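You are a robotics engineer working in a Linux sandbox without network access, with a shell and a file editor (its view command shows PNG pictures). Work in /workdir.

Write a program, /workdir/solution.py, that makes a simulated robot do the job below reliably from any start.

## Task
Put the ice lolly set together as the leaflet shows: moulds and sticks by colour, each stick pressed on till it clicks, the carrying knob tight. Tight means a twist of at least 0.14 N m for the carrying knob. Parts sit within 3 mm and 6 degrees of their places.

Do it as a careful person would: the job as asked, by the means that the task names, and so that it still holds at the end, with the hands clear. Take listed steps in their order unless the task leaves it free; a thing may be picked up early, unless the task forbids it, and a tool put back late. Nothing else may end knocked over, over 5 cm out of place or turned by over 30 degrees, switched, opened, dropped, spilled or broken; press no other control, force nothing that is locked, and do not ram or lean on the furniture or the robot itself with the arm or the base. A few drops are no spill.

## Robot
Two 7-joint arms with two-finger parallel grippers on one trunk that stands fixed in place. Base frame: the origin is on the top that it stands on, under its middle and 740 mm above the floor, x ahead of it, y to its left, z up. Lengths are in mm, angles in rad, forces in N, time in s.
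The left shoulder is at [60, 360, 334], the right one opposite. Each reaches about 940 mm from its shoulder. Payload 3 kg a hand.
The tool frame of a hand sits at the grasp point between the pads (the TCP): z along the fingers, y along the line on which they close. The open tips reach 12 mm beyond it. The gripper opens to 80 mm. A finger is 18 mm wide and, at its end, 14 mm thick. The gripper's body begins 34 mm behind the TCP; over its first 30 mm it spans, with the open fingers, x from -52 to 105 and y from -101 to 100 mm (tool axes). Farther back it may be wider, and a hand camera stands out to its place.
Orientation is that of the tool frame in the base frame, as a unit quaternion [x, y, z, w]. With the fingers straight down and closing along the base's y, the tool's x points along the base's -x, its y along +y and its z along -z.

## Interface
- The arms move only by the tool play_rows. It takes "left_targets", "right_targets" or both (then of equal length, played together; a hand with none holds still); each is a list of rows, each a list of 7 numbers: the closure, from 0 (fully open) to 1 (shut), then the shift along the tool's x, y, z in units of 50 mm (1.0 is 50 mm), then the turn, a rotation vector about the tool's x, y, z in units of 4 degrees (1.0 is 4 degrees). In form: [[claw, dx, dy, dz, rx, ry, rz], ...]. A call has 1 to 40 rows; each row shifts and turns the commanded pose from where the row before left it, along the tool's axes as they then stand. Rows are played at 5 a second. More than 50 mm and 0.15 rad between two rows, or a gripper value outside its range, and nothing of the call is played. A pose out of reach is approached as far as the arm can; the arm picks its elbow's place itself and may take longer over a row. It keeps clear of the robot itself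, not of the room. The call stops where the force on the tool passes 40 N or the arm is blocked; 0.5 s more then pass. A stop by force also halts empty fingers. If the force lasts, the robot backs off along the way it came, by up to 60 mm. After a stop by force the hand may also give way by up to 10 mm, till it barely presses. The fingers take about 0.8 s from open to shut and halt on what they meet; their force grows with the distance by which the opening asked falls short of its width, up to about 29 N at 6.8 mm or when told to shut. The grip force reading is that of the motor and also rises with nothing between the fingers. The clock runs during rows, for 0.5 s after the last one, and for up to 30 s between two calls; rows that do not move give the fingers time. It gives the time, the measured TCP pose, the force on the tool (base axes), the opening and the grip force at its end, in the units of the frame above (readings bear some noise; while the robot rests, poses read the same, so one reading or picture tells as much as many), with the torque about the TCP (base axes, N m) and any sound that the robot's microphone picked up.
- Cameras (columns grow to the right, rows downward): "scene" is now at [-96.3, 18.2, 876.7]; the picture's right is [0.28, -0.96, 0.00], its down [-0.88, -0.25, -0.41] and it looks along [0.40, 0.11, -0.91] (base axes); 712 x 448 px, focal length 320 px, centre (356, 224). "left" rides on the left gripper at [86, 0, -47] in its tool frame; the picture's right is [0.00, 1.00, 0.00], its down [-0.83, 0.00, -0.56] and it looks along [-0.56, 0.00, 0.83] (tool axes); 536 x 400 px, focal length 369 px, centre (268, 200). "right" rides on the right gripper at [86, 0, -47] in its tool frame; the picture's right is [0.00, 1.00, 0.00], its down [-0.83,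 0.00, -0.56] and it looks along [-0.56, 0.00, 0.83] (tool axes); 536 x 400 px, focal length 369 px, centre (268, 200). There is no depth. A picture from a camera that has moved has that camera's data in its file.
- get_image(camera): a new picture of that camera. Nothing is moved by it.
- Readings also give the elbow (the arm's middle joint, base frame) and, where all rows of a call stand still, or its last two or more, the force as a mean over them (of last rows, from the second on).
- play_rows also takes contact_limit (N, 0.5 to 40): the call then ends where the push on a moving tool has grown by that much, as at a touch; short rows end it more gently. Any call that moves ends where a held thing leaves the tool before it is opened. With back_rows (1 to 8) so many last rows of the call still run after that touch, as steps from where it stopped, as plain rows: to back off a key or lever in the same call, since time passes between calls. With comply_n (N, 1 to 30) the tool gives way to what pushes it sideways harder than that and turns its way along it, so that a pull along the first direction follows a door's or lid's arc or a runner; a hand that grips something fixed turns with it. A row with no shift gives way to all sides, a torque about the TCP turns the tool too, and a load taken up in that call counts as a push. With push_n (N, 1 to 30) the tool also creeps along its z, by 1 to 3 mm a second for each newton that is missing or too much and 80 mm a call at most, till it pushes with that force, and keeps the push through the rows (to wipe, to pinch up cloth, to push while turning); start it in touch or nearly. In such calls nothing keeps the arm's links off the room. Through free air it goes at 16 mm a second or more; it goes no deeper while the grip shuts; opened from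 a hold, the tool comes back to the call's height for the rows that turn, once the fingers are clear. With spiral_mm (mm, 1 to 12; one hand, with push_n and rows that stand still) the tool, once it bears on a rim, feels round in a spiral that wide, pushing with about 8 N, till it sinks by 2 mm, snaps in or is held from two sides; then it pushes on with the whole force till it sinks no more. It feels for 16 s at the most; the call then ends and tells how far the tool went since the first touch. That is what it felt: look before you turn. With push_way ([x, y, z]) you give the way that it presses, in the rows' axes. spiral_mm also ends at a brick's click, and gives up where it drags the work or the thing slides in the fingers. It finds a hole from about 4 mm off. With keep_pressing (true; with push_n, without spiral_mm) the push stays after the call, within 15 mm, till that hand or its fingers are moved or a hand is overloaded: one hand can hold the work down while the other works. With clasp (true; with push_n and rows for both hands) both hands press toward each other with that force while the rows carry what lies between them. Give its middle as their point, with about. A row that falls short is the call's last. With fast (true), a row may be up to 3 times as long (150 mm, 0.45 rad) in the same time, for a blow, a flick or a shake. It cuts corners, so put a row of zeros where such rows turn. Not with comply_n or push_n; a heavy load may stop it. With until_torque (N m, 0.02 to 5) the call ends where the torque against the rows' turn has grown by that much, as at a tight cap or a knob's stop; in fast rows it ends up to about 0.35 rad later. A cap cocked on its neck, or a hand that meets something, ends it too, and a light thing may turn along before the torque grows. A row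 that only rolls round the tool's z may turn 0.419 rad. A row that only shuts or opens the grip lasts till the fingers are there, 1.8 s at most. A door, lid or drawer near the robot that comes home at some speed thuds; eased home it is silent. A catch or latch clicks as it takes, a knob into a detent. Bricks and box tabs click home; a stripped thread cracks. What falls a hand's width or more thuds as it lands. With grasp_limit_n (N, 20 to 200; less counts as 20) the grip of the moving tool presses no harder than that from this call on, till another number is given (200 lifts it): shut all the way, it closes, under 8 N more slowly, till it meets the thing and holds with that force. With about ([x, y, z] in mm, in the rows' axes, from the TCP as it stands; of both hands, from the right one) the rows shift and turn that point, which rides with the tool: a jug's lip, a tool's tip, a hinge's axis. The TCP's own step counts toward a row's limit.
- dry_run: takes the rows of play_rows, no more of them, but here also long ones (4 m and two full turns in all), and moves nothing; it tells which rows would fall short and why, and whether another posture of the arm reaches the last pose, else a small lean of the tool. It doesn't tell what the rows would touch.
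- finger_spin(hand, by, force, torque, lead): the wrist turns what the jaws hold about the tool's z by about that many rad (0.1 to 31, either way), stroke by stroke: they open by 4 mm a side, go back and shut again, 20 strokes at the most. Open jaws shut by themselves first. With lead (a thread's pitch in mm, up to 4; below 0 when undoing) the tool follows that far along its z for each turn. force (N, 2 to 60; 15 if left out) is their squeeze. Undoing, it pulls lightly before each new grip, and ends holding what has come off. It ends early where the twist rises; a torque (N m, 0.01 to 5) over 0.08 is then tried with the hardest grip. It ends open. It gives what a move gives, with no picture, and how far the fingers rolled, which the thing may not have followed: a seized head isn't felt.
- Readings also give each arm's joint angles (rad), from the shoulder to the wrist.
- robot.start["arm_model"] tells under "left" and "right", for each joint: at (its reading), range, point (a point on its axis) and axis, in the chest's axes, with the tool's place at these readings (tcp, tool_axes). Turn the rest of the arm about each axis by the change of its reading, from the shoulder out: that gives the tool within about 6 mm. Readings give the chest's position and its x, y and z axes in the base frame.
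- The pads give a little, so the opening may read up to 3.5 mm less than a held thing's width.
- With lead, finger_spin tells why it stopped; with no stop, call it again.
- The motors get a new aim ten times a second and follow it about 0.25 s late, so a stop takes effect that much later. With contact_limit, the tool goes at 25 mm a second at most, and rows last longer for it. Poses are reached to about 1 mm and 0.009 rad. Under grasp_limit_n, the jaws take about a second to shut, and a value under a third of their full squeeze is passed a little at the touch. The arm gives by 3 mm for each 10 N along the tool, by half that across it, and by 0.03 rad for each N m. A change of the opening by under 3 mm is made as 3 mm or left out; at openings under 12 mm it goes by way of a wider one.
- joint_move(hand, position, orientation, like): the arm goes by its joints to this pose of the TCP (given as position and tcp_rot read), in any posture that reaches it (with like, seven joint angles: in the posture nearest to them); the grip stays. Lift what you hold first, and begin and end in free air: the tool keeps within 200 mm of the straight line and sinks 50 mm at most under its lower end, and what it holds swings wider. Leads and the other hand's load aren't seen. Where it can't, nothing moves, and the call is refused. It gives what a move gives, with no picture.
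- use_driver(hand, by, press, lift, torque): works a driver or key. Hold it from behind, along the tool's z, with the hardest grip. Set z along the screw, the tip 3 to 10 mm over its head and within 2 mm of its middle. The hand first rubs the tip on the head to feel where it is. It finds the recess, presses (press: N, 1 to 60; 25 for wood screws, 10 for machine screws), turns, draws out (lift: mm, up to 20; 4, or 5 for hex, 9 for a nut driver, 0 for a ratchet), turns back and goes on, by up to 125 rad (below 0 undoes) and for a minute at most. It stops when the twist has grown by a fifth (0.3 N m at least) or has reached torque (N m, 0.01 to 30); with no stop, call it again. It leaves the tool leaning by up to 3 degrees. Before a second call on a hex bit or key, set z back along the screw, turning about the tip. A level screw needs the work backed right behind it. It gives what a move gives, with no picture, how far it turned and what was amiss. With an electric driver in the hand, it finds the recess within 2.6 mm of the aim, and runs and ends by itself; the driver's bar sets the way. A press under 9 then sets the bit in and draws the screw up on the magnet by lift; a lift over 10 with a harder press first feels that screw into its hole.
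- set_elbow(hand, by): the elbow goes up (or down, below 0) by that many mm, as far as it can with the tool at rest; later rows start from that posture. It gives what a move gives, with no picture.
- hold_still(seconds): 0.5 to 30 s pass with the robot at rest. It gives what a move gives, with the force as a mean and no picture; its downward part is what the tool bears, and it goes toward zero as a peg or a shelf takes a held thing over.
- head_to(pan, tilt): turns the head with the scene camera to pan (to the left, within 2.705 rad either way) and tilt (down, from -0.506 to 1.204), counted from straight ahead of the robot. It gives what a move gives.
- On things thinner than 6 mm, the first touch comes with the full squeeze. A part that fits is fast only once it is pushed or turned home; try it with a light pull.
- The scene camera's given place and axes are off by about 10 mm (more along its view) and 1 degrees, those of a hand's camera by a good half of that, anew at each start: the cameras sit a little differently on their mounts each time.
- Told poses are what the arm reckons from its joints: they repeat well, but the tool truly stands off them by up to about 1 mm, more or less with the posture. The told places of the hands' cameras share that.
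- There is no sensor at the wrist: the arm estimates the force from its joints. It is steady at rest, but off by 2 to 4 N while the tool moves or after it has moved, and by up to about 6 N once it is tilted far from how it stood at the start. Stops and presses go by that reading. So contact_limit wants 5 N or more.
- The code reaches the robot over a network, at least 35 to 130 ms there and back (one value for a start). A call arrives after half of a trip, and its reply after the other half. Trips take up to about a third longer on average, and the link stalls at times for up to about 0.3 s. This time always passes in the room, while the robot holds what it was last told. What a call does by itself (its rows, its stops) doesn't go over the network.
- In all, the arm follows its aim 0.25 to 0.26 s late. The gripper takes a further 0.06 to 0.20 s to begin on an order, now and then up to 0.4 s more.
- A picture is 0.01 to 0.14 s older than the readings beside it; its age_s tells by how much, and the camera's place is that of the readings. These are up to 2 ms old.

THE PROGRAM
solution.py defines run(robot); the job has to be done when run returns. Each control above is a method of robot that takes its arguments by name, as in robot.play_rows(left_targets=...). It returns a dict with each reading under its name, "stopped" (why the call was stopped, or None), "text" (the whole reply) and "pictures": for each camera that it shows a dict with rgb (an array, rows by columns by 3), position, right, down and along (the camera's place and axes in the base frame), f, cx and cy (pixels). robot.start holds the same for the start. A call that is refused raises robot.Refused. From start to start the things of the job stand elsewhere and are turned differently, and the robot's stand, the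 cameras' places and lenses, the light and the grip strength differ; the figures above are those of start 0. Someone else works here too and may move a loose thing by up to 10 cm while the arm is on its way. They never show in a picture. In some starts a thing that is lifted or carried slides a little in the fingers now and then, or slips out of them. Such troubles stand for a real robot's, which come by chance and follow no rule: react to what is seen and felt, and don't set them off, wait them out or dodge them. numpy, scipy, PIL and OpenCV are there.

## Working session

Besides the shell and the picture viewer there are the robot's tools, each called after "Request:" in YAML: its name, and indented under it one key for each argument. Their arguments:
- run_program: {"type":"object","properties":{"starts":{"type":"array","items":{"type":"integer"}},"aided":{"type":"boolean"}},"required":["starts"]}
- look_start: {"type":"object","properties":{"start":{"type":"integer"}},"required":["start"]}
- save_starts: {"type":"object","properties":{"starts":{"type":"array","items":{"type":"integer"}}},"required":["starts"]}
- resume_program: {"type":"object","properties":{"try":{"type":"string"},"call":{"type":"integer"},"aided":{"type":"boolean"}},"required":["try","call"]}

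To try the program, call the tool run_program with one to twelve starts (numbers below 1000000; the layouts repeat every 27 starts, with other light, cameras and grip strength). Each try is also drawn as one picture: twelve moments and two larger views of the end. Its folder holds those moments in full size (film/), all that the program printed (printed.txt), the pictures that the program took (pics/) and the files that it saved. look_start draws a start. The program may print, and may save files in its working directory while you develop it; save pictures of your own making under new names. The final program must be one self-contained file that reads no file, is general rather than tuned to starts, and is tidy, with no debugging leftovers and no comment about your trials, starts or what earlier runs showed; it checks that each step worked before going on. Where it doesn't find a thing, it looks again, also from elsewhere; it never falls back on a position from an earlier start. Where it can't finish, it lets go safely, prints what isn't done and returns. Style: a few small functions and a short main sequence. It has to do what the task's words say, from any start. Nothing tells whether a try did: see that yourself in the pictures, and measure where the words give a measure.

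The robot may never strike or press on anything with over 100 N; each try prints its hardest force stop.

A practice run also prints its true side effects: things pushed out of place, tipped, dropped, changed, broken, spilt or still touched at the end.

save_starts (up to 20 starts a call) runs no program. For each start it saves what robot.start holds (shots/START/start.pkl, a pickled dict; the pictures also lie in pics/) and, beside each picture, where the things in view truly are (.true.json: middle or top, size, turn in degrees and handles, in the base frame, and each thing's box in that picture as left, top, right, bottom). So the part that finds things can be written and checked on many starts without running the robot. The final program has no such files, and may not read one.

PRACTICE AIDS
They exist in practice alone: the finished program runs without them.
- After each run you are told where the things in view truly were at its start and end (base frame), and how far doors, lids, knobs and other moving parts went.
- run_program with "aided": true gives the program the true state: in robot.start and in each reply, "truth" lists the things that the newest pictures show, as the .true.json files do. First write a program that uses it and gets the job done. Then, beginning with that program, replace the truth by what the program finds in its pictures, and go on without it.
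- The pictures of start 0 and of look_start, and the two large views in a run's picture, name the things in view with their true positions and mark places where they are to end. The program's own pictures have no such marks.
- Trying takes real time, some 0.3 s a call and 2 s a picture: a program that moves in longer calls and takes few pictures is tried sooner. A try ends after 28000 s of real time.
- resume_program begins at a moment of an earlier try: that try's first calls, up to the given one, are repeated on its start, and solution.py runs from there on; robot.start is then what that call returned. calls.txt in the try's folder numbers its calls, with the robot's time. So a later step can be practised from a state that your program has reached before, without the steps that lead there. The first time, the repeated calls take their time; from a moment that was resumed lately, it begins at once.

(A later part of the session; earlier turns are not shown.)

Request:
run_program:
  starts: [28,33,36,38,45,48]
  aided: true

```text
start 28: the program ran to its end; ended at 1466 s after 897 calls; force stops 0; side effects: none; picture: runs/040_start28/film.png
truly, at the start (base frame, mm): ice lolly stand middle [358.0, 39.0, 32.0], turned -165.0 degrees; red lolly mould middle [406.0, 310.0, 42.0], turned -89.0 degrees; yellow lolly mould middle [326.0, 380.0, 42.0], turned -89.0 degrees; green lolly mould middle [327.0, 240.0, 42.0], turned -89.0 degrees; blue lolly mould middle [407.0, 240.0, 42.0], turned -89.0 degrees; purple lolly mould middle [406.0, 380.0, 42.0], turned -89.0 degrees; white lolly mould middle [326.0, 310.0, 42.0], turned -89.0 degrees; red lolly stick middle [364.0, -259.0, 46.0], turned -94.0 degrees; yellow lolly stick middle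 [452.0, -124.0, 46.0], turned -94.0 degrees; green lolly stick middle [368.0, -189.0, 46.0], turned -94.0 degrees; blue lolly stick middle [373.0, -119.0, 46.0], turned -94.0 degrees; purple lolly stick middle [448.0, -194.0, 46.0], turned -94.0 degrees; white lolly stick middle [444.0, -264.0, 46.0], turned -94.0 degrees; carrying knob middle [476.0, 344.0, 31.0], turned 151.0 degrees; bread crumbs canister middle [850.0, -100.0, 285.0], turned 19.0 degrees; rice vinegar bottle middle [850.0, 250.0, 320.0], turned -11.0 degrees
truly, at the end (base frame, mm): ice lolly stand middle [358.0, 39.0, 32.0], turned -165.0 degrees; red lolly mould middle [315.0, 83.0, 50.0], turned 59.0 degrees; yellow lolly mould middle [299.0, 24.0, 50.0], turned 140.0 degrees; green lolly mould middle [342.0, -21.0, 50.0], turned 175.0 degrees; blue lolly mould middle [402.0, -5.0, 50.0], turned -99.0 degrees; purple lolly mould middle [419.0, 55.0, 50.0], turned -88.0 degrees; white lolly mould middle [375.0, 99.0, 50.0], turned -99.0 degrees; red lolly stick middle [315.0, 83.0, 83.0], turned -135.0 degrees; yellow lolly stick middle [299.0, 24.0, 83.0], turned -133.0 degrees; green lolly stick middle [342.0, -21.0, 83.0], turned -89.0 degrees; blue lolly stick middle [402.0, -5.0, 83.0], turned -74.0 degrees; purple lolly stick middle [419.0, 55.0, 83.0], turned 120.0 degrees; white lolly stick middle [375.0, 99.0, 83.0], turned -129.0 degrees; carrying knob middle [342.0, 25.0, 27.0], turned 72.0 degrees; ice lolly set leaflet middle [617.0, 61.0, 133.0], turned -90.0 degrees; stick holder middle [408.0, -192.0, 22.0], turned -94.0 degrees
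CRASH RuntimeError: stuck: neither hand could get at the carrying knob where it lay

start 33: the program ran to its end; ended at 569 s after 336 calls; force stops 0; side effects: none; picture: runs/040_start33/film.png
truly, at the start (base frame, mm): ice lolly stand middle [307.0, 62.0, 32.0], turned 170.0 degrees; red lolly mould middle [349.0, 309.0, 42.0], turned -87.0 degrees; yellow lolly mould middle [265.0, 375.0, 42.0], turned -87.0 degrees; green lolly mould middle [272.0, 236.0, 42.0], turned -87.0 degrees; blue lolly mould middle [352.0, 240.0, 42.0], turned -87.0 degrees; purple lolly mould middle [345.0, 379.0, 42.0], turned -87.0 degrees; white lolly mould middle [269.0, 306.0, 42.0], turned -87.0 degrees; red lolly stick middle [300.0, -240.0, 46.0], turned -90.0 degrees; yellow lolly stick middle [380.0, -100.0, 46.0], turned -90.0 degrees; green lolly stick middle [300.0, -170.0, 46.0], turned -90.0 degrees; blue lolly stick middle [257.0, -100.0, 45.0], turned 111.0 degrees; purple lolly stick middle [380.0, -170.0, 46.0], turned -90.0 degrees; white lolly stick middle [469.0, -327.0, 24.0], turned -68.0 degrees; carrying knob middle [406.0, 270.0, 34.0], turned 169.0 degrees; ice lolly set leaflet middle [565.0, 60.0, 133.0], turned -90.0 degrees; bread crumbs canister middle [800.0, -100.0, 285.0], turned 19.0 degrees
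truly, at the end (base frame, mm): ice lolly stand middle [307.0, 62.0, 32.0], turned 170.0 degrees; red lolly mould middle [349.0, 309.0, 42.0], turned -87.0 degrees; yellow lolly mould middle [265.0, 375.0, 42.0], turned -87.0 degrees; green lolly mould middle [267.0, 14.0, 50.0], turned -137.0 degrees; blue lolly mould middle [327.0, 3.0, 50.0], turned -78.0 degrees; purple lolly mould middle [356.0, 26.0, 70.0], turned -9.0 degrees; white lolly mould middle [269.0, 305.0, 42.0], turned -87.0 degrees; red lolly stick middle [300.0, -240.0, 46.0], turned -90.0 degrees; yellow lolly stick middle [380.0, -100.0, 46.0], turned -90.0 degrees; green lolly stick middle [300.0, -170.0, 46.0], turned -90.0 degrees; blue lolly stick middle [257.0, -100.0, 45.0], turned 111.0 degrees; purple lolly stick middle [380.0, -170.0, 46.0], turned -90.0 degrees; white lolly stick middle [469.0, -327.0, 24.0], turned -68.0 degrees; carrying knob middle [406.0, 270.0, 34.0], turned 166.0 degrees; stick holder middle [340.0, -170.0, 22.0], turned -90.0 degrees; ice lolly set leaflet middle [565.0, 60.0, 133.0], turned -90.0 degrees
CRASH RuntimeError: stuck: the purple mould is not where it was

start 36: the program ran to its end; ended at 1263 s after 764 calls; force stops 0; side effects: none; picture: runs/040_start36/film.png
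truly, at the start (base frame, mm): ice lolly stand middle [196.0, 32.0, 32.0], turned 92.0 degrees; red lolly mould middle [286.0, 289.0, 42.0], turned -85.0 degrees; yellow lolly mould middle [200.0, 352.0, 42.0], turned -85.0 degrees; green lolly mould middle [213.0, 212.0, 42.0], turned -85.0 degrees; blue lolly mould middle [292.0, 220.0, 42.0], turned -85.0 degrees; purple lolly mould middle [279.0, 359.0, 42.0], turned -85.0 degrees; white lolly mould middle [206.0, 282.0, 42.0], turned -85.0 degrees; red lolly stick middle [263.0, -289.0, 46.0], turned -90.0 degrees; yellow lolly stick middle [343.0, -149.0, 46.0], turned -90.0 degrees; green lolly stick middle [263.0, -219.0, 46.0], turned -90.0 degrees; blue lolly stick middle [235.0, -110.0, 46.0], turned -113.0 degrees; purple lolly stick middle [343.0, -219.0, 46.0], turned -90.0 degrees; white lolly stick middle [337.0, -334.0, 44.0], turned -28.0 degrees; carrying knob middle [343.0, 351.0, 31.0], turned 162.0 degrees; rice vinegar bottle middle [750.0, 200.0, 320.0], turned -11.0 degrees; bread crumbs canister middle [750.0, -150.0, 285.0], turned 19.0 degrees
truly, at the end (base frame, mm): ice lolly stand middle [197.0, 27.0, 32.0], turned 93.0 degrees; red lolly mould middle [286.0, 289.0, 42.0], turned -85.0 degrees; yellow lolly mould middle [194.0, 88.0, 50.0], turned 140.0 degrees; green lolly mould middle [141.0, 56.0, 50.0], turned 123.0 degrees; blue lolly mould middle [145.0, -7.0, 50.0], turned -35.0 degrees; purple lolly mould middle [200.0, -35.0, 50.0], turned -35.0 degrees; white lolly mould middle [232.0, 31.0, 41.0], turned -101.0 degrees; red lolly stick middle [263.0, -289.0, 46.0], turned -90.0 degrees; yellow lolly stick middle [343.0, -149.0, 46.0], turned -90.0 degrees; green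 lolly stick middle [263.0, -219.0, 46.0], turned -90.0 degrees; blue lolly stick middle [235.0, -110.0, 46.0], turned -113.0 degrees; purple lolly stick middle [343.0, -219.0, 46.0], turned -90.0 degrees; white lolly stick middle [337.0, -334.0, 44.0], turned -28.0 degrees; carrying knob middle [345.0, 356.0, 31.0], turned 97.0 degrees; ice lolly set leaflet middle [510.0, -101.0, 133.0], turned -90.0 degrees; stick holder middle [303.0, -219.0, 22.0], turned -90.0 degrees
CRASH RuntimeError: stuck: the white mould is not where it was

start 38: the program ran to its end; ended at 1454 s after 878 calls; force stops 0; side effects: none; picture: runs/040_start38/film.png
truly, at the start (base frame, mm): ice lolly stand middle [281.0, 127.0, 32.0], turned 90.0 degrees; red lolly mould middle [410.0, 340.0, 42.0], turned -90.0 degrees; yellow lolly mould middle [330.0, 410.0, 42.0], turned -90.0 degrees; green lolly mould middle [330.0, 270.0, 42.0], turned -90.0 degrees; blue lolly mould middle [410.0, 270.0, 42.0], turned -90.0 degrees; purple lolly mould middle [410.0, 410.0, 42.0], turned -90.0 degrees; white lolly mould middle [330.0, 340.0, 42.0], turned -90.0 degrees; red lolly stick middle [455.0, -271.0, 23.0], turned 5.0 degrees; yellow lolly stick middle [475.0, -32.0, 44.0], turned -53.0 degrees; green lolly stick middle [350.0, -120.0, 46.0], turned -90.0 degrees; blue lolly stick middle [288.0, -11.0, 24.0], turned -175.0 degrees; purple lolly stick middle [430.0, -120.0, 46.0], turned -90.0 degrees; white lolly stick middle [430.0, -190.0, 46.0], turned -90.0 degrees; carrying knob middle [511.0, 370.0, 24.0], turned 58.0 degrees; rice vinegar bottle middle [850.0, 300.0, 320.0], turned -11.0 degrees; mould holder middle [405.0, 340.0, 15.0], turned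 -90.0 degrees
truly, at the end (base frame, mm): ice lolly stand middle [282.0, 128.0, 32.0], turned 88.0 degrees; red lolly mould middle [337.0, 158.0, 50.0], turned -141.0 degrees; yellow lolly mould middle [285.0, 190.0, 50.0], turned -32.0 degrees; green lolly mould middle [230.0, 161.0, 50.0], turned -80.0 degrees; blue lolly mould middle [228.0, 98.0, 50.0], turned -53.0 degrees; purple lolly mould middle [281.0, 66.0, 50.0], turned 168.0 degrees; white lolly mould middle [336.0, 95.0, 50.0], turned -62.0 degrees; red lolly stick middle [337.0, 158.0, 83.0], turned 158.0 degrees; yellow lolly stick middle [285.0, 190.0, 83.0], turned 14.0 degrees; green lolly stick middle [230.0, 161.0, 83.0], turned 23.0 degrees; blue lolly stick middle [228.0, 98.0, 83.0], turned -58.0 degrees; purple lolly stick middle [281.0, 66.0, 83.0], turned 26.0 degrees; white lolly stick middle [336.0, 95.0, 83.0], turned -82.0 degrees; carrying knob middle [282.0, 128.0, 91.0], turned -41.0 degrees
the set is put together | drops 8 setbacks 9

start 45: the program ran to its end; ended at 1359 s after 855 calls; force stops 0; side effects: none; picture: runs/040_start45/film.png
truly, at the start (base frame, mm): ice lolly stand middle [278.0, -44.0, 32.0], turned -84.0 degrees; red lolly mould middle [349.0, 224.0, 42.0], turned -95.0 degrees; yellow lolly mould middle [276.0, 301.0, 42.0], turned -95.0 degrees; green lolly mould middle [263.0, 161.0, 42.0], turned -95.0 degrees; blue lolly mould middle [343.0, 154.0, 42.0], turned -95.0 degrees; purple lolly mould middle [355.0, 293.0, 42.0], turned -95.0 degrees; white lolly mould middle [269.0, 231.0, 42.0], turned -95.0 degrees; red lolly stick middle [202.0, -343.0, 18.0], turned 73.0 degrees; yellow lolly stick middle [380.0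, -200.0, 46.0], turned -90.0 degrees; green lolly stick middle [300.0, -270.0, 46.0], turned -90.0 degrees; blue lolly stick middle [300.0, -200.0, 46.0], turned -90.0 degrees; purple lolly stick middle [380.0, -270.0, 46.0], turned -90.0 degrees; white lolly stick middle [422.0, -439.0, 24.0], turned -27.0 degrees; carrying knob middle [427.0, 259.0, 31.0], turned 130.0 degrees; rice vinegar bottle middle [800.0, 150.0, 320.0], turned -11.0 degrees; ice lolly set leaflet middle [565.0, -40.0, 133.0], turned -90.0 degrees
truly, at the end (base frame, mm): ice lolly stand middle [278.0, -44.0, 32.0], turned -84.0 degrees; red lolly mould middle [228.0, -80.0, 50.0], turned -133.0 degrees; yellow lolly mould middle [285.0, -105.0, 50.0], turned -74.0 degrees; green lolly mould middle [334.0, -69.0, 50.0], turned -103.0 degrees; blue lolly mould middle [328.0, -7.0, 50.0], turned -122.0 degrees; purple lolly mould middle [272.0, 18.0, 50.0], turned -176.0 degrees; white lolly mould middle [221.0, -18.0, 50.0], turned -55.0 degrees; red lolly stick middle [228.0, -80.0, 83.0], turned 54.0 degrees; yellow lolly stick middle [285.0, -105.0, 83.0], turned -112.0 degrees; green lolly stick middle [334.0, -69.0, 83.0], turned 40.0 degrees; blue lolly stick middle [328.0, -7.0, 83.0], turned -48.0 degrees; purple lolly stick middle [272.0, 18.0, 83.0], turned 88.0 degrees; white lolly stick middle [221.0, -18.0, 83.0], turned 3.0 degrees; carrying knob middle [302.0, -3.0, 27.0], turned 177.0 degrees; ice lolly set leaflet middle [565.0, -40.0, 133.0], turned -90.0 degrees; stick holder middle [340.0, -270.0, 22.0], turned -90.0 degrees
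CRASH RuntimeError: stuck: neither hand could get at the carrying knob where it lay

start 48: the program ran to its end; ended at 1728 s after 916 calls; force stops 0; side effects: none; picture: runs/040_start48/film.png
truly, at the start (base frame, mm): ice lolly stand middle [206.0, 70.0, 32.0], turned -79.0 degrees; red lolly mould middle [293.0, 291.0, 42.0], turned -90.0 degrees; yellow lolly mould middle [213.0, 360.0, 42.0], turned -90.0 degrees; green lolly mould middle [214.0, 220.0, 42.0], turned -90.0 degrees; blue lolly mould middle [294.0, 221.0, 42.0], turned -90.0 degrees; purple lolly mould middle [293.0, 361.0, 42.0], turned -90.0 degrees; white lolly mould middle [213.0, 290.0, 42.0], turned -90.0 degrees; red lolly stick middle [186.0, -291.0, 23.0], turned -168.0 degrees; yellow lolly stick middle [330.0, -100.0, 46.0], turned -90.0 degrees; green lolly stick middle [250.0, -170.0, 46.0], turned -90.0 degrees; blue lolly stick middle [250.0, -100.0, 46.0], turned -90.0 degrees; purple lolly stick middle [330.0, -170.0, 46.0], turned -90.0 degrees; white lolly stick middle [330.0, -240.0, 46.0], turned -90.0 degrees; carrying knob middle [361.0, 336.0, 31.0], turned 22.0 degrees; bread crumbs canister middle [750.0, -100.0, 285.0], turned 19.0 degrees; rice vinegar bottle middle [750.0, 250.0, 320.0], turned -11.0 degrees
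truly, at the end (base frame, mm): ice lolly stand middle [206.0, 70.0, 32.0], turned -79.0 degrees; red lolly mould middle [294.0, 296.0, 43.0], turned -86.0 degrees; yellow lolly mould middle [219.0, 9.0, 50.0], turned -80.0 degrees; green lolly mould middle [265.0, 50.0, 50.0], turned -90.0 degrees; blue lolly mould middle [253.0, 111.0, 50.0], turned -177.0 degrees; purple lolly mould middle [194.0, 131.0, 50.0], turned -20.0 degrees; white lolly mould middle [139.0, 286.0, 16.0], turned -23.0 degrees; red lolly stick middle [186.0, -291.0, 23.0], turned -168.0 degrees; yellow lolly stick middle [330.0, -100.0, 46.0], turned -90.0 degrees; green lolly stick middle [250.0, -170.0, 46.0], turned -90.0 degrees; blue lolly stick middle [250.0, -100.0, 46.0], turned -90.0 degrees; purple lolly stick middle [330.0, -170.0, 46.0], turned -90.0 degrees; white lolly stick middle [330.0, -240.0, 46.0], turned -90.0 degrees; carrying knob middle [359.0, 343.0, 31.0], turned 90.0 degrees; ice lolly set leaflet middle [511.0, 33.0, 133.0], turned -90.0 degrees; bread crumbs canister middle [750.0, -100.0, 285.0], turned 19.0 degrees
CRASH RuntimeError: stuck: the right hand found no place to look from
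```

```bash
cd /workdir; for s in 36 48; do echo == $s; grep -n -E "DROP|##|push|!!|stopped|force" runs/040_start$s/log.txt | cut -c1-200 | head -60; done
```

```text
== 36
16:[ 62    90] !! see_stand the stand is not where it was
19:[ 66    98]     play_rows right {'contact_limit': 9} [141.7  -0.7  97.2] gap 37.0 F [ 0.8  0.4 -0.9] stopped in row 4 (right hand): the force on the tool changed by as much as was asked; the comman
20:[ 67   100]     play_rows right {'push_n': 8} [141.8  -1.1  89.3] gap 37.0 F [0.9 0.6 0.4]  
22:[ 68   118]     play_rows right {'push_n': 9, 'spiral_mm': 3} [140.8  -6.8  76.5] gap 36.0 F [-0.4  8.8  4.6]  
31:[ 79   135] DROP green mould [220.4 203.  160.9]
32:[ 81   138] !! start_part dropped green mould
33:[ 81   138] ## setback: dropped green mould
45:[126   205] DROP green mould [190.9 174.5 118.5]
46:[128   208] !! start_part dropped green mould
47:[128   208] ## setback: dropped green mould
60:[181   291] DROP green mould [205.6 169.1 105.4]
61:[183   295] !! start_part dropped green mould
62:[183   295] ## setback: dropped green mould
83:[254   403]     play_rows left {'push_n': 8} [139.2  55.8  80. ] gap 37.7 F [-0.2 -2.4 -0.2]  
95:[280   443]     play_rows right {'push_n': 8} [197.  -33.   79.6] gap 37.2 F [0.  0.1 7.8]  
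103:[296   466] DROP yellow mould [206.8 109.9 216.4]
105:[298   470] !! put_in dropped yellow mould
106:[298   470] ## setback: dropped yellow mould
123:[354   560]     play_rows right {'contact_limit': 9} [196.3  94.6 104.1] gap 35.8 F [ 2.2 -0.2  1. ] stopped in row 4 (right hand): the force on the tool changed by as much as was asked; the comma
124:[355   563]     play_rows right {'push_n': 8} [196.   94.2  98. ] gap 35.8 F [ 0.4  1.3 -1.1]  
126:[356   581]     play_rows right {'push_n': 9, 'spiral_mm': 3} [197.2  91.8  83.6] gap 35.8 F [ 0.  -1.1  8.2]  
135:[370   599] DROP white mould [245.6  23.8 216.7]
137:[372   602] !! put_in dropped white mould
138:[372   602] ## setback: dropped white mould
151:[417   669] DROP white mould [234.6  74.6 155.1]
152:[419   672] !! start_part dropped white mould
153:[419   672] ## setback: dropped white mould
162:[455   731] !! see_again the white mould is not where it was
163:[455   731] ## setback: the white mould is not where it was
172:[492   793] !! see_again the white mould is not where it was
173:[492   793] ## setback: the white mould is not where it was
188:[550   885] !! inspect the left hand found no place to look from
189:[550   885] ## setback: the left hand found no place to look from
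197:[580   952] !! see_again the white mould is not where it was
198:[580   952] ## setback: the white mould is not where it was
206:[614  1008] !! see_again the white mould is not where it was
207:[614  1008] ## setback: the white mould is not where it was
214:[651  1074] !! see_again the white mould is not where it was
215:[651  1074] ## setback: the white mould is not where it was
224:[688  1140] !! see_again the white mould is not where it was
225:[688  1140] ## setback: the white mould is not where it was
233:[725  1203] !! see_again the white mould is not where it was
234:[725  1203] ## setback: the white mould is not where it was
242:[762  1263] !! see_again the white mould is not where it was
243:[762  1263] ## setback: the white mould is not where it was
300:    if len(_SB) > 5 and len(set(_SB[-6:])) == 1 or _D.get('nopush', 0) > 1: raise RuntimeError('stuck: ' + _SB[-1])
== 48
15:[ 60    90] DROP blue mould [293.9 205.5 140.6]
16:[ 62    93] !! start_part dropped blue mould
17:[ 62    93] ## setback: dropped blue mould
30:[108   177] DROP blue mould [297.1 260.5 136.4]
31:[110   180] !! start_part dropped blue mould
32:[110   180] ## setback: dropped blue mould
46:[153   251]     play_rows right {} [292.8 225.4 109. ] gap 0.0 F [-1.2 -0.9 -1.9] stopped in row 4 (right hand): the held thing left the tool; the commanded pose is now the measured one 
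47:[153   251] !! start_part the blue mould slipped out of the fingers
48:[153   251] ## setback: the blue mould slipped out of the fingers
65:[213   348]     joint_move left {} [288.8  49.6 293.4] gap 0.0 F [ 1.3 -0.3 -0.2] stopped (left hand): the held thing left the tool; the commanded pose is now the measured one thud
66:[213   348] !! put_in the blue mould slipped out of the fingers
67:[213   348] ## setback: the blue mould slipped out of the fingers
81:[262   428] DROP blue mould [319.8  16.  118.5]
83:[264   432] !! start_part dropped blue mould
84:[264   432] ## setback: dropped blue mould
99:[317   526] !! see_stand the stand is not where it was
102:[322   537]     play_rows right {'push_n': 8} [259.9 111.5  87.3] gap 35.6 F [ 0.  -3.   7.9]  
110:[334   552] DROP green mould [208.9 211.2 157.7]
111:[336   556] !! start_part dropped green mould
112:[336   556] ## setback: dropped green mould
131:[400   664]     play_rows left {'contact_limit': 11} [265.8  49.4 113.7] gap 0.0 F [ 1.  -0.4 -0.2] stopped in row 18 (left hand): the held thing left the tool; the commanded pose is now the measu
132:[400   664] !! put_in the green mould slipped out of the fingers
133:[400   664] ## setback: the green mould slipped out of the fingers
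145:[435   719]     play_rows right {'push_n': 20} [265.1  51.7  78.4] gap 36.8 F [-3.6 -2.5 18.5]  
157:[453   746]     play_rows right {'contact_limit': 9} [194.  131.5  97.7] gap 36.8 F [-1.1 -1.3 -1.7] stopped in row 4 (right hand): the force on the tool changed by as much as was asked; the comma
158:[454   748]     play_rows right {'push_n': 8} [194.3 131.5  78.6] gap 36.8 F [-2.1  0.2  4.7]  
170:[474   778]     play_rows right {'push_n': 8} [218.7   9.4  79.1] gap 37.6 F [-3.  -0.4  8.4]  
178:[485   794] DROP white mould [216.1 291.4 142.7]
179:[487   798] !! start_part dropped white mould
180:[487   798] ## setback: dropped white mould
192:[524   856] push_out white mould mid [159.4 264.7  24.6] tilt 98.9 | err [ 0.4 -0.3  0.6] true tilt 99
193:[524   856] plan_push -> right [-35.  -60.6   0. ] z [-4.2 -0.7 -9. ] 
194:[530   898]     play_rows right {'contact_limit': 11} [194.1 284.4  48. ] gap 0.0 F [-1.   0.2  1.9] stopped in row 4 (right hand): the force on the tool changed by as much as was asked; the comma
195:[530   898] !! take the right hand met something on its way
196:[530   898] ## setback: the right hand met something on its way
208:[566   958] push_out white mould mid [151.1 258.9  23.8] tilt 97.7 | err [ 1.1 -0.1  0.8] true tilt 98
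209:[566   958] plan_push -> right [-35.  -60.6   0. ] z [-3.4  2.5 -9.1] 
210:[569   996]     play_rows right {'contact_limit': 11} [184.5 294.9  48.2] gap 0.0 F [-0.4 -0.3 -1.4] stopped in row 15 (right hand): the force on the tool changed by as much as was asked; the comm
211:[569   996] !! take the right hand met something on its way
212:[569   996] ## setback: the right hand met something on its way
224:[603  1054] push_out white mould mid [143.6 263.9  18.3] tilt 88.9 | err [ 2.6 -2.1  2.3] true tilt 83
225:[603  1054] plan_push -> right [-18.1 -67.6   0. ] z [-2.4  3.8 -8.9] 
226:[606  1091] !! take the right hand met something on its way
227:[606  1091] ## setback: the right hand met something on its way
238:[641  1148] push_out white mould mid [141.4 264.1  16.5] tilt 84.5 | err [ 0.4 -1.9  0.5] true tilt 83
239:[641  1148] plan_push -> right [-30.3 -17.5   0. ] z [-1.5  3.9 -9.1] 
240:[645  1188] !! take the right hand met something on its way
241:[645  1188] ## setback: the right hand met something on its way
253:[677  1242] push_out white mould mid [126.3 256.2  16.7] tilt 85.2 | err [ 0.3 -1.8  0.7] true tilt 83
254:[677  1242] plan_push -> left [24.7 24.7  0. ] z [-2.   5.8 -7.9] 
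255:[689  1298] !! take neither hand could get at the white mould where it lay
256:[689  1298] ## setback: neither hand could get at the white mould where it lay
268:[720  1346] push_out white mould mid [149.9 280.3  17.6] tilt 87.7 | err [ 2.9 -0.7  1.6] true tilt 83
269:[720  1346] !! take neither hand could get at the white mould where it lay
270:[720  1346] ## setback: neither hand could get at the white mould where it lay
281:[752  1430] push_out white mould mid [149.2 279.8  17.5] tilt 81.0 | err [ 2.2 -1.2  1.5] true tilt 83
282:[752  1430] plan_push -> right [-33.8  -9.1   0. ] z [-2.1  3.6 -9.1] 
283:[756  1469] !! take the right hand met something on its way
284:[756  1469] ## setback: the right hand met something on its way
294:[786  1509] !! inspect the right hand found no place to look from
```

View /workdir/runs/040_start36/film.png

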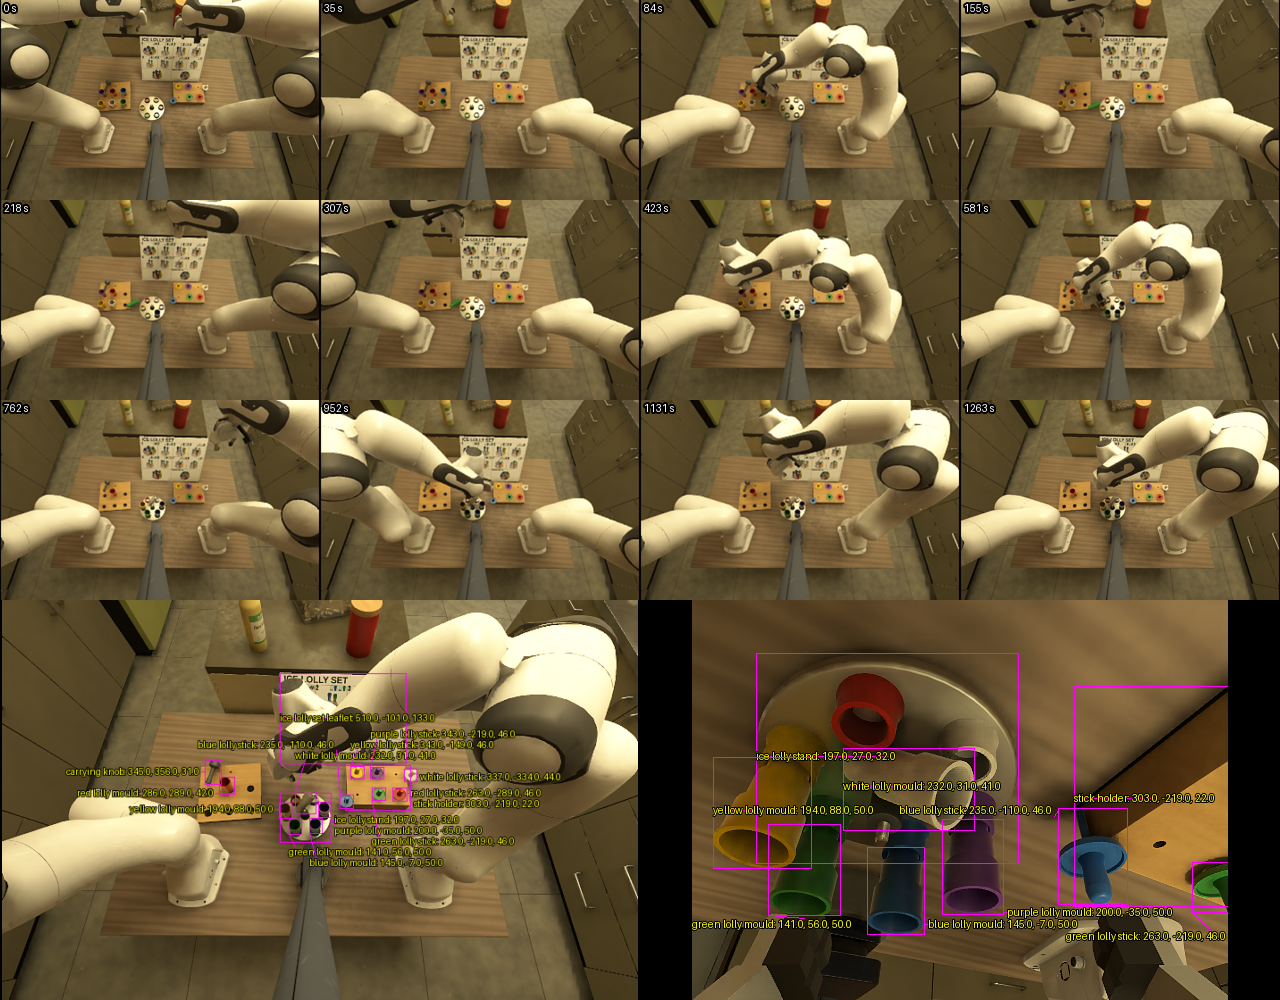

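```bash
cd /workdir; sed -n 150,200p runs/040_start36/log.txt | cut -c1-220; echo; tail -60 runs/040_start33/log.txt | head -34 | cut -c1-220; cat showcases.py
```

```text
[415   667] close_on -> gap 36.0 at [240.8  65.3  74.8] q [ 1.   0.5  0.1  2.1  0.1  1.1 -2. ] 
[417   669] DROP white mould [234.6  74.6 155.1]
[419   672] !! start_part dropped white mould
[419   672] ## setback: dropped white mould
[447   708] find_block -> leaflet [ 510.2 -101.7    0. ] -0 
[447   708] find_block -> mould holder [280.3 288.8   0. ] -85 
[447   708] find_block -> stick holder [ 303.  -218.5    0. ] -0 
[447   708] take_stock -> missing [] stand [196.2  27.1   0. ] 92.8 | err [-0.8  0.1] -0.2 
      carrying knob [344.  356.4  31.5] 80
      white stick [ 336.9 -334.3   45.5] 8
      white mould [251.2   3.   34.5] 11 (13s)
[447   708] advance ======== ('mould', 'white')
[455   731] !! see_again the white mould is not where it was
[455   731] ## setback: the white mould is not where it was
[484   770] find_block -> leaflet [ 510.3 -101.5    0. ] -0 
[484   770] find_block -> mould holder [280.2 289.    0. ] 5 
[484   770] find_block -> stick holder [ 303.1 -218.6    0. ] -0 
[484   770] take_stock -> missing [] stand [196.3  27.1   0. ] 92.8 | err [-0.7  0.1] -0.2 
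      carrying knob [344.  356.6  32.1] 80
      white stick [ 336.7 -334.2   45. ] 9
      white mould [251.7   1.9  35.3] 10 (14s)
[484   770] advance ======== ('mould', 'white')
[492   793] !! see_again the white mould is not where it was
[492   793] ## setback: the white mould is not where it was
[521   832] find_block -> leaflet [ 510.3 -101.5    0. ] -0 
[521   832] find_block -> mould holder [280.2 288.9   0. ] -85 
[521   832] find_block -> stick holder [ 303.2 -218.6    0. ] -0 
[521   832] take_stock -> missing [('mould', 'white')] stand [196.3  27.1   0. ] 92.8 | err [-0.7  0.1] -0.2 
      carrying knob [344.  356.7  31.7] 80
      white stick [ 337.  -334.    45.2] 10 (16s)
[550   885] find_block -> leaflet [ 510.3 -101.6    0. ] -0 
[550   885] find_block -> mould holder [280.4 289.2   0. ] 5 
[550   885] find_block -> stick holder [ 303.2 -218.6    0. ] 0 
[550   885] take_stock -> missing [] stand [196.6  27.3   0. ] 92.7 | err [-0.4  0.3] -0.3 
      carrying knob [343.8 356.9  32.9] 81
      white stick [ 337.5 -334.5   45.3] 10
      white mould [ -16.9 -272.9   31. ] 109 (17s)
[550   885] advance ======== ('mould', 'white')
[550   885] !! inspect the left hand found no place to look from
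[550   885] ## setback: the left hand found no place to look from
[574   930] find_block -> leaflet [ 510.3 -101.4    0. ] -0 
[574   930] find_block -> mould holder [280.2 289.    0. ] 5 
[574   930] find_block -> stick holder [ 303.2 -218.5    0. ] -0 
[574   930] take_stock -> missing [] stand [196.3  27.2   0. ] 92.9 | err [-0.7  0.2] -0.1 
      carrying knob [344.1 356.6  31.9] 80 (14s)
[574   930] advance ======== ('mould', 'white')
[574   930] choose_grasp -> left h66 pitch 0 d0 open 55 cost 1.7 z [-1.2 -0.3 -9.9] 
[580   952] !! see_again the white mould is not where it was
[580   952] ## setback: the white mould is not where it was
[606   984] find_block -> leaflet [ 510.2 -101.5    0. ] -0 
[606   984] find_block -> mould holder [280.1 289.    0. ] -85 

[324   533] advance ======== ('mould', 'purple')
[332   560] see_again -> purple mould mid [369.   24.9  84. ] tilt 30.8 | err [13.  -1.1 14. ] true tilt 9 score 0.35 
[332   560] choose_grasp -> right h66 pitch 0 d0 open 55 cost 3.8 z [ 4.7  1.9 -8.6] 
[336   569] !! see_again the purple mould is not where it was
[336   569] ## setback: the purple mould is not where it was
[336   569] Traceback (most recent call last):
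  File "solution.py", line 1683, in attempt
    step(arms, table)
    ~~~~^^^^^^^^^^^^^
  File "solution.py", line 1747, in g
    try: r = f(*a, **k)
             ~^^^^^^^^^
  File "solution.py", line 1659, in assemble
    advance(arms, table, key)
    ~~~~~~~^^^^^^^^^^^^^^^^^^
  File "solution.py", line 1747, in g
    try: r = f(*a, **k)
             ~^^^^^^^^^
  File "solution.py", line 1628, in advance
    arm = start_part(arms, table, key)
  File "solution.py", line 1747, in g
    try: r = f(*a, **k)
             ~^^^^^^^^^
  File "solution.py", line 1608, in start_part
    arm = take(arms, table, key, any_way(key[0]))
  File "solution.py", line 1810, in take
    arm = _take0(arms, table, key, choices)
  File "solution.py", line 1747, in g
    try: r = f(*a, **k)
             ~^^^^^^^^^
  File "solution.py", line 1473, in take
    close_on(grasp, see_again(table, key, [arm.look()], spread))
                    ~~~~~~~~~^^^^^^^^^^^^^^^^^^^^^^^^^^^^^^^^^^
  File "solution.py", line 1747, in g
exec(open('/workdir/dev.py').read())
# showcases.py run who fn [from to]
d,who,fn=sys.argv[1:4];lo,hi=(map(int,sys.argv[4:6]) if len(sys.argv)>4 else (0,9999))
ims=[]
for c in cases(d,who.split(','),fn):
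    if not lo<=c['n']<=hi: continue
    g,V=c['a'][:2];around=c['a'][2] if fn=='match' else (c['a'][3] if len(c['a'])>3 else [])
    t,sc=(c['r'][1],c['r'][0]) if fn=='match' else c['r']
    v=V[0];im=show(v,[g],around,col=(0,0,255));im=show(v,[t],around,im=im)
    im=cut(v,im,t.middle,half=50 if fn=='match' else 110,out=400) if len(sys.argv)<7 else cv2.resize(im,(536,400),interpolation=cv2.INTER_AREA)
    cv2.putText(im,f"{c['n']} {c['who']} {sc:.2f}",(3,14),0,.5,(255,255,255),1);ims.append(im)
print(len(ims));sheet(ims[:12],min(4 if len(sys.argv)<7 else 3,len(ims)))
```

```bash
cd /workdir; cat src/2_vision.py
```

```text
# ---------------------------------------------------------------- seeing

# Each colour as a line, from pale to deep, in (log red/green, log green/blue) beside the table's colour.
HUES = {"table": ((0.01, 0.0), (0.02, 0.03)), "wood": ((0.04, 0.18), (0.13, 0.3)),
        "neutral": ((-0.1, -0.12), (-0.2, -0.3)), "yellow": ((-0.03, 0.45), (0.2, 2)),
        "red": ((0.35, 0.05), (1.6, -0.1)), "purple": ((0.05, -0.42), (0.6, -1.1)),
        "blue": ((-0.3, -0.42), (-1, -0.8)), "green": ((-0.25, 0.25), (-1.2, 0.8))}


def hue_tables():
    """For each colour, how likely a pixel is of it, over a grid of hues from -2 to 2."""
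    grid = np.stack(np.meshgrid(*[np.linspace(-2, 2, 201)] * 2), -1)
    odds = {}
    for colour, (pale, deep) in HUES.items():
        way = np.subtract(deep, pale)
        share = np.clip((grid - pale) @ way / (way @ way), 0, 1)
        odds[colour] = np.exp(-norm(grid - pale - share[..., None] * way) / 0.04)
    return {colour: (odd / sum(odds.values())).astype(np.float32) for colour, odd in odds.items()}


HUE_TABLES = hue_tables()


@dataclass
class Camera:
    """How a hand's camera truly sits (shift in mm, turn in degrees, in its own axes), and its colour cast."""
    error: np.ndarray = field(default_factory=lambda: np.zeros(6))
    cast: np.ndarray = None
    calibrated: bool = False


def sample(image, pixels):
    pixels = np.asarray(pixels, np.float32)
    return cv2.remap(image, pixels[..., 0], pixels[..., 1], cv2.INTER_LINEAR, borderMode=cv2.BORDER_REPLICATE)


def contrast(one, other):
    """How much two tones differ; hue counts for more than brightness, which shadows change too."""
    mean, change = (one + other) / 2, other - one
    lighter = (change * unit(mean + 10)).sum(-1) ** 2
    return np.sqrt(6 * np.maximum((change ** 2).sum(-1) - lighter, 0) + lighter / 2) / (norm(mean) + 60)


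class View:
    """A picture with the place that it was taken from; `fingers` are balls that may cover some of it."""

    def __init__(self, picture, camera, fingers):
        self.camera, self.fingers = camera, fingers
        self.focus, self.centre = picture["f"], np.array([picture["cx"], picture["cy"]]) - 0.5
        self.told_eye = np.array(picture["position"], float)
        self.told_axes = Rotation.from_matrix([picture[way] for way in ("right", "down", "along")]).as_matrix()
        self.tone = cv2.GaussianBlur(picture["rgb"].astype(np.float32), (0, 0), 0.7)
        shade = np.log(self.tone + 10)
        hue = shade[..., :2] - shade[..., 1:]
        if camera.cast is None:
            camera.cast = np.median(hue, (0, 1))
        self.hue, self.light = hue - camera.cast, shade[..., 1] - np.median(shade[..., 1])
        self.settle()

    def settle(self):
        """Take the camera's error as it is now known into account."""
        self.eye = self.told_eye + self.camera.error[:3] @ self.told_axes
        self.axes = turn(self.camera.error[3:], 1).T @ self.told_axes
        self.clear = np.zeros(self.tone.shape[:2], np.uint8)
        self.clear[3:-3, 3:-3] = 1
        depths = (self.fingers[:, :3] - self.eye) @ self.axes[2]
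        for ball, depth in zip(self.fingers[depths > 20], depths[depths > 20]):
            spot = self.pixels(ball[:3]).round().astype(int).tolist()
            cv2.circle(self.clear, spot, int(self.focus * (ball[3] + 1.5) / depth), 0, -1)

    def pixels(self, points):
        local = (points - self.eye) @ self.axes.T
        return self.centre + self.focus * local[..., :2] / np.maximum(local[..., 2:], 1)

    def clear_of(self, block):
        """The pixels that show neither the fingers nor this block."""
        points = block.face(list(product(np.linspace(-1.03, 1.03, 9), repeat=2)))
        points = np.vstack([points, points * [1, 1, 0]])
        pixels = self.pixels(points[(points - self.eye) @ self.axes[2] > 30]).astype(np.int32)
        mask = self.clear.copy()
        return cv2.fillConvexPoly(mask, cv2.convexHull(pixels), 0) if len(pixels) > 2 else mask

    def merit(self, point):
        """How much of a thing at this point the picture tells."""
        near = self.pixels(point + 25 * np.vstack([np.eye(3), -np.eye(3)]))
        return sample(self.clear, near[None]).mean() / norm(point - self.eye)

    def coloured(self, colour, shaded=0.0):
        """How likely each pixel is of this colour; in the shade, white and grey take on the table's hue."""
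        table = HUE_TABLES.get(colour, HUE_TABLES["neutral"] + np.float32(shaded) * HUE_TABLES["table"])
        odds = sample(table, (self.hue + 2) * 50)
        if colour == "white":
            odds *= np.interp(self.light, (-0.3, 0.2), (0.7, 1))
        if colour == "grey":
            odds *= np.interp(self.light, (0, 0.35), (1, 0.2))
        return odds

    def shows(self, points, things):
        """Which of the points are in the picture and not behind one of these things."""
        shown = sample(self.clear, self.pixels(points)[None])[0] > 0
        ways = unit(self.eye - points)
        far = min(norm(self.eye - points.mean(0)), 240)
        rays = points[:, None] + ways[:, None] * (1.2 + far * np.linspace(0, 1, 56) ** 2)[:, None]
        reach = norm(points - points.mean(0)).max()
        for thing in things:
            if isinstance(thing, Round):
                aside = norm(np.cross(thing.middle - points.mean(0), unit(self.eye - points.mean(0))))
                if aside > reach + (90 if thing.kind == "plate" else 50):
                    continue
            shown[shown] = ~thing.contains(rays[shown]).any(1)
        return shown

    def outline(self, thing, around):
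        """The points of a thing's outline that the picture shows, with the outline's direction at each."""
        points, ways = map(np.vstack, zip(*(piece.outline(self.eye) for piece in thing.pieces())))
        shown = self.shows(points, thing.pieces() + around)
        return points[shown], ways[shown]

    def edges_across(self, pixels, normals, reach):
        """Where edges lie on short lines through the pixels: offsets, and how clear the edge is at each."""
        steps = np.arange(-reach - 1, reach + 1.01, 0.5)
        along = normals @ [[0, 1], [-1, 0]]
        lines = pixels[:, None] + steps[:, None] * normals[:, None]
        tones = sum(sample(self.tone, lines + side * along[:, None]) for side in (-1.5, 0, 1.5)) / 3
        slope, step = contrast(tones[:, :-2], tones[:, 2:]), contrast(tones[:, :-4], tones[:, 4:])
        before, here, after = slope[:, :-2], slope[:, 1:-1], slope[:, 2:]
        between = np.clip((before - after) / np.minimum(before - 2 * here + after, -1e-6), -1, 1)
        return steps[2:-2] + between / 4, ((here >= before) & (here > after)) * step ** 2 / (step ** 2 + 0.008)


def edge_terms(thing, view, around, reach):
    """For each visible point of the thing's outline: how it shifts in the picture when the thing or
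    the camera shifts and turns, and the edges that lie near it."""
    points, ways = view.outline(thing, around)
    if len(points) < 2:
        return None
    pixels = view.pixels(points)
    normals = unit(view.pixels(points + 0.1 * ways) - pixels) @ [[0, 1], [-1, 0]]
    shift = np.stack([((view.pixels(points + 0.1 * way) - pixels) * normals).sum(1) * 10 for way in np.eye(3)], 1)
    slopes = np.hstack([shift, np.radians(np.cross(points - thing.middle, shift)), -shift @ view.axes.T,
                        -np.radians(np.cross(points - view.eye, shift)) @ view.axes.T])
    return slopes, *view.edges_across(pixels, normals, reach)


def rough_step(slopes, clarity, reach):
    """The best of many random changes of the unknowns, drawn ever closer round the best so far."""
    random = np.random.default_rng(0)
    best = np.zeros((1, slopes.shape[1]))
    thin = slice(None, None, 1 + len(slopes) // 250)
    for count, scatter, blur in ((5000, 1, 5), (2500, 0.35, 3.5), (1500, 0.15, 2.2)):
        fits = cv2.GaussianBlur(clarity[thin].astype(np.float32), (0, 0), blur, sigmaY=0.01)
        trials = best[np.arange(count) % len(best)] + scatter * random.normal(size=(count, best.shape[1]))
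        columns = np.clip((trials @ slopes[thin].T + reach) * 2 - 0.5, 0, fits.shape[1] - 1).astype(int)
        best = trials[np.argsort(-fits[np.arange(len(fits)), columns].sum(1))[:25]]
    return best[0]


def fine_step(slopes, offsets, clarity, step, so_far):
    """The change of the unknowns, near `step`, that lays the outline on the edges."""
    for width in np.geomspace(1.8, 0.8, 8):
        weights = clarity * np.exp(-0.5 * ((offsets - (slopes @ step)[:, None]) / width) ** 2)
        weights /= (weights.sum(1, keepdims=True) + 0.15) * width ** 2 * 3
        step = np.linalg.solve((slopes.T * weights.sum(1)) @ slopes + np.eye(len(step)),
                               slopes.T @ (weights * offsets).sum(1) - so_far)
    return step


def refine(thing, views, spread, around=(), axes=np.eye(3), camera_spread=np.zeros(6), reaches=(12, 5, 3)):
    """Lay a thing's outline on the edges in the views.

    `spread` tells how far it may be off (mm along and degrees about `axes`); with `camera_spread` the
    views' camera is corrected as well. Returns the thing and the share of its outline that lies on edges.
    """
    scale = np.diag(np.append(spread, camera_spread).astype(float))
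    scale[:3, :3], scale[3:6, 3:6] = axes @ scale[:3, :3], axes @ scale[3:6, 3:6]
    total = np.zeros(12)
    for reach in reaches:
        terms = [term for term in (edge_terms(thing, view, list(around), reach) for view in views) if term]
        if not terms:
            return thing, 0.0
        slopes, offsets, clarity = map(np.vstack, zip(*terms))
        boldness = min(1.5 * reach / reaches[0], 1)
        step = boldness * rough_step(boldness * slopes @ scale, clarity, reach) if reach > 6 else np.zeros(12)
        step = fine_step(slopes @ scale, offsets, clarity, step, total)
        total += step
        change = scale @ step
        spin = turn(change[3:6], 1)
        thing = thing.moved(spin, thing.middle + change[:3] - spin @ thing.middle)
        if np.any(camera_spread):
            views[0].camera.error = views[0].camera.error + change[6:]
            for view in views:
                view.settle()
    misses = offsets - (slopes @ change)[:, None]
    return thing, (clarity * np.exp(-0.5 * misses ** 2)).max(1).sum() / (len(misses) + 8)


class Volume:
    """The colours that some views agree on, on a grid over the table."""
    CORNER, EXTENT = np.array([-40.0, -680, 0]), np.array([760, 1400, 104])

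    def __init__(self, views, step, leaflet=None):
        """With the leaflet given, it is left out, and so are wide colourless areas such as the floor."""
        self.views, self.step, self.leaflet, self.known = views, step, leaflet, {}
        ticks = [np.arange(low, low + size + 1, step, dtype=np.float32) for low, size in zip(self.CORNER, self.EXTENT)]
        self.points = np.stack(np.meshgrid(*ticks, indexing="ij"), -1)
        self.shape = self.points.shape[:3]
        self.pixels = [view.pixels(self.points.reshape(self.shape[0], -1, 3)).astype(np.float32) for view in views]
        self.masks = [view.clear_of(leaflet) if leaflet else view.clear for view in views]
        self.count = sum(map(sample, self.masks, self.pixels))

    def of(self, colour):
        if colour not in self.known:
            total = 0
            for view, mask, pixels in zip(self.views, self.masks, self.pixels):
                odds = view.coloured(colour) * mask
                if self.leaflet and colour not in HUES:
                    size = int(100 * view.focus / view.eye[2])
                    odds *= np.interp(cv2.blur(odds, (size, size)), (0.25, 0.55), (1, 0.35))
                total += sample(cv2.GaussianBlur(odds, (0, 0), self.step / 4), pixels)
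            self.known[colour] = (total / (self.count + np.float32(0.5))).reshape(self.shape)
        return self.known[colour]

    def spots(self, colour, barred):
        """The grid cells (as flat indices) with the most marked patches of a colour, but for barred places."""
        size = 8 / self.step
        dense = gaussian_filter(self.of(colour)[..., :int(90 / self.step)], size).max(2)
        marked = dense - 0.7 * gaussian_filter(dense, 4 * size)
        marked[barred(self.points[:, :, 3])] = -1
        return np.argsort(-marked.ravel())[:1200]

    def search(self, candidates, cells=None):
        """Slide the candidates, given about the origin, over the table; yields fits that differ, the best first."""
        if cells is None:
            cells = np.flatnonzero((abs(self.points[:, :, 0, 1]) < 540) & (self.points[:, :, 0, 0] > 90))
        strides = np.array([self.shape[1] * self.shape[2], self.shape[2], 1])
        scores = np.zeros((len(candidates), len(cells)), np.float32)
        for score, candidate in zip(scores, candidates):
            for colour, points, weight in candidate.patches():
                offsets = np.round(points / self.step).astype(int)
                offsets[:, 2] = offsets[:, 2].clip(0, self.shape[2] - 1)
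                places = cells * self.shape[2] + (offsets @ strides)[:, None]
                score += weight * self.of(colour).take(places, mode="clip").mean(0)
        shifts = self.points[:, :, 0].reshape(-1, 3)[cells]
        ways = np.array([getattr(candidate, "axis", UP) for candidate in candidates])
        heights = np.array([candidate.middle[2] for candidate in candidates])
        for _ in range(30):
            best, cell = np.unravel_index(scores.argmax(), scores.shape)
            yield scores[best, cell], candidates[best].moved(np.eye(3), shifts[cell])
            alike = (ways @ ways[best] > 0.8) & (abs(heights - heights[best]) < 20)
            scores[np.ix_(alike, norm(shifts - shifts[cell]) < 25)] = -1


def lowest(kind, tilt):
    """The height of a tilted part's lowest point above its foot."""
    return (PROFILES[kind] @ [np.cos(np.radians(tilt)), -np.sin(np.radians(tilt))]).min()


def resting(kind, colour, tilts):
    """A part over the origin, at these tilts and all bearings, at the heights that it may rest at."""
    candidates = []
    for tilt in tilts:
        for bearing in np.linspace(0, 360, max(1, round(18 * np.sin(np.radians(tilt)))), endpoint=False):
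            axis = turn(UP, bearing) @ turn(EY, tilt) @ UP
            for floor in (0, 4, 8, 16) if tilt < 20 else (8, *FLOORS):
                candidates.append(Round(kind, colour, UP * (floor - lowest(kind, tilt)) - axis * [38, 38, 0], axis))
    return candidates


def colour_share(part, views, around):
    """How much of what is to be seen of a part has its colour."""
    points = part.patches()[0][1]
    odds = [sample(view.coloured(part.colour, 0.6), view.pixels(points)[None])[0][view.shows(points, around)]
            for view in views]
    return np.concatenate(odds).sum() / (sum(map(len, odds)) + 10)


def rests(part, around, slack=0):
    """Whether a part could rest there: on something, and not sunk into it but for its lower end."""
    balls = part_balls(part)
    upper = balls[part.polar(balls[:, :3])[0] > 38]
    return clearance(balls, around) < 6 + slack and clearance(upper, around) > -7 - slack


def match(guess, views, around, spread=(3, 3, 3, 7, 7, 7), reaches=(12, 7, 3), axes=np.eye(3)):
    """A part near the guess as the views show it, with a score from 0 to 1 for how well it matches them."""
    views = sorted(views, key=lambda view: -view.merit(guess.middle))[:5]
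    part, edges = refine(guess, views, spread, around, axes, reaches=reaches)
    return edges * np.sqrt(colour_share(part, views, around)), part


def find_part(kind, colour, volume, around, near=None):
    """The best match for a part anywhere on the table, or only near a given point."""
    rivals = [thing for thing in around if thing.kind in ("socket", "post", *SEAT_HEIGHT) and thing.colour == colour]

    def barred(points):
        bars = [norm((points - thing.middle)[..., :2]) < 20 for thing in rivals]
        bars += [norm(points[..., :2] - ball[:2]) < ball[3] for ball in TRUNK]
        bars += [] if near is None else [norm((points - near)[..., :2]) > 80]
        return np.any(bars + [volume.leaflet.distance(points) < 0], 0)

    cells = volume.spots(colour, barred)
    best = 0.0, None
    for tilts, count in (((0,), 8), ((12, 30), 4), ((65, 82, 100, 119), 8), ((180,), 4)):
        guesses = (guess for _, guess in volume.search(resting(kind, colour, tilts), cells) if rests(guess, around, 7))
        for guess in islice(guesses, count):
            score, part = match(guess, volume.views, around)
            if score > best[0] and rests(part, around):
                best = score, part
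            if best[0] > 0.52:
                return best
    return best


def find_parts(wanted, views, around, least):
    """(score, part) for each wanted (kind, colour) that scores at least so much; the better claim has a spot."""
    volume, found = Volume(views, 4, next(thing for thing in around if thing.kind == "leaflet")), {}
    claims = {key: find_part(*key, volume, around) for key in wanted}
    while claims:
        key = max(claims, key=lambda key: claims[key][0])
        score, part = claims.pop(key)
        if score < least:
            break
        found[key], around = (score, part), around + [part]
        for other, (score, rival) in claims.items():
            apart = norm(rival.middle - part.middle) if rival else 0
            if apart < 30 or score < 0.4 and (apart < 90 or rival.colour == part.colour):
                claims[other] = find_part(*other, volume, around)
    return found
```

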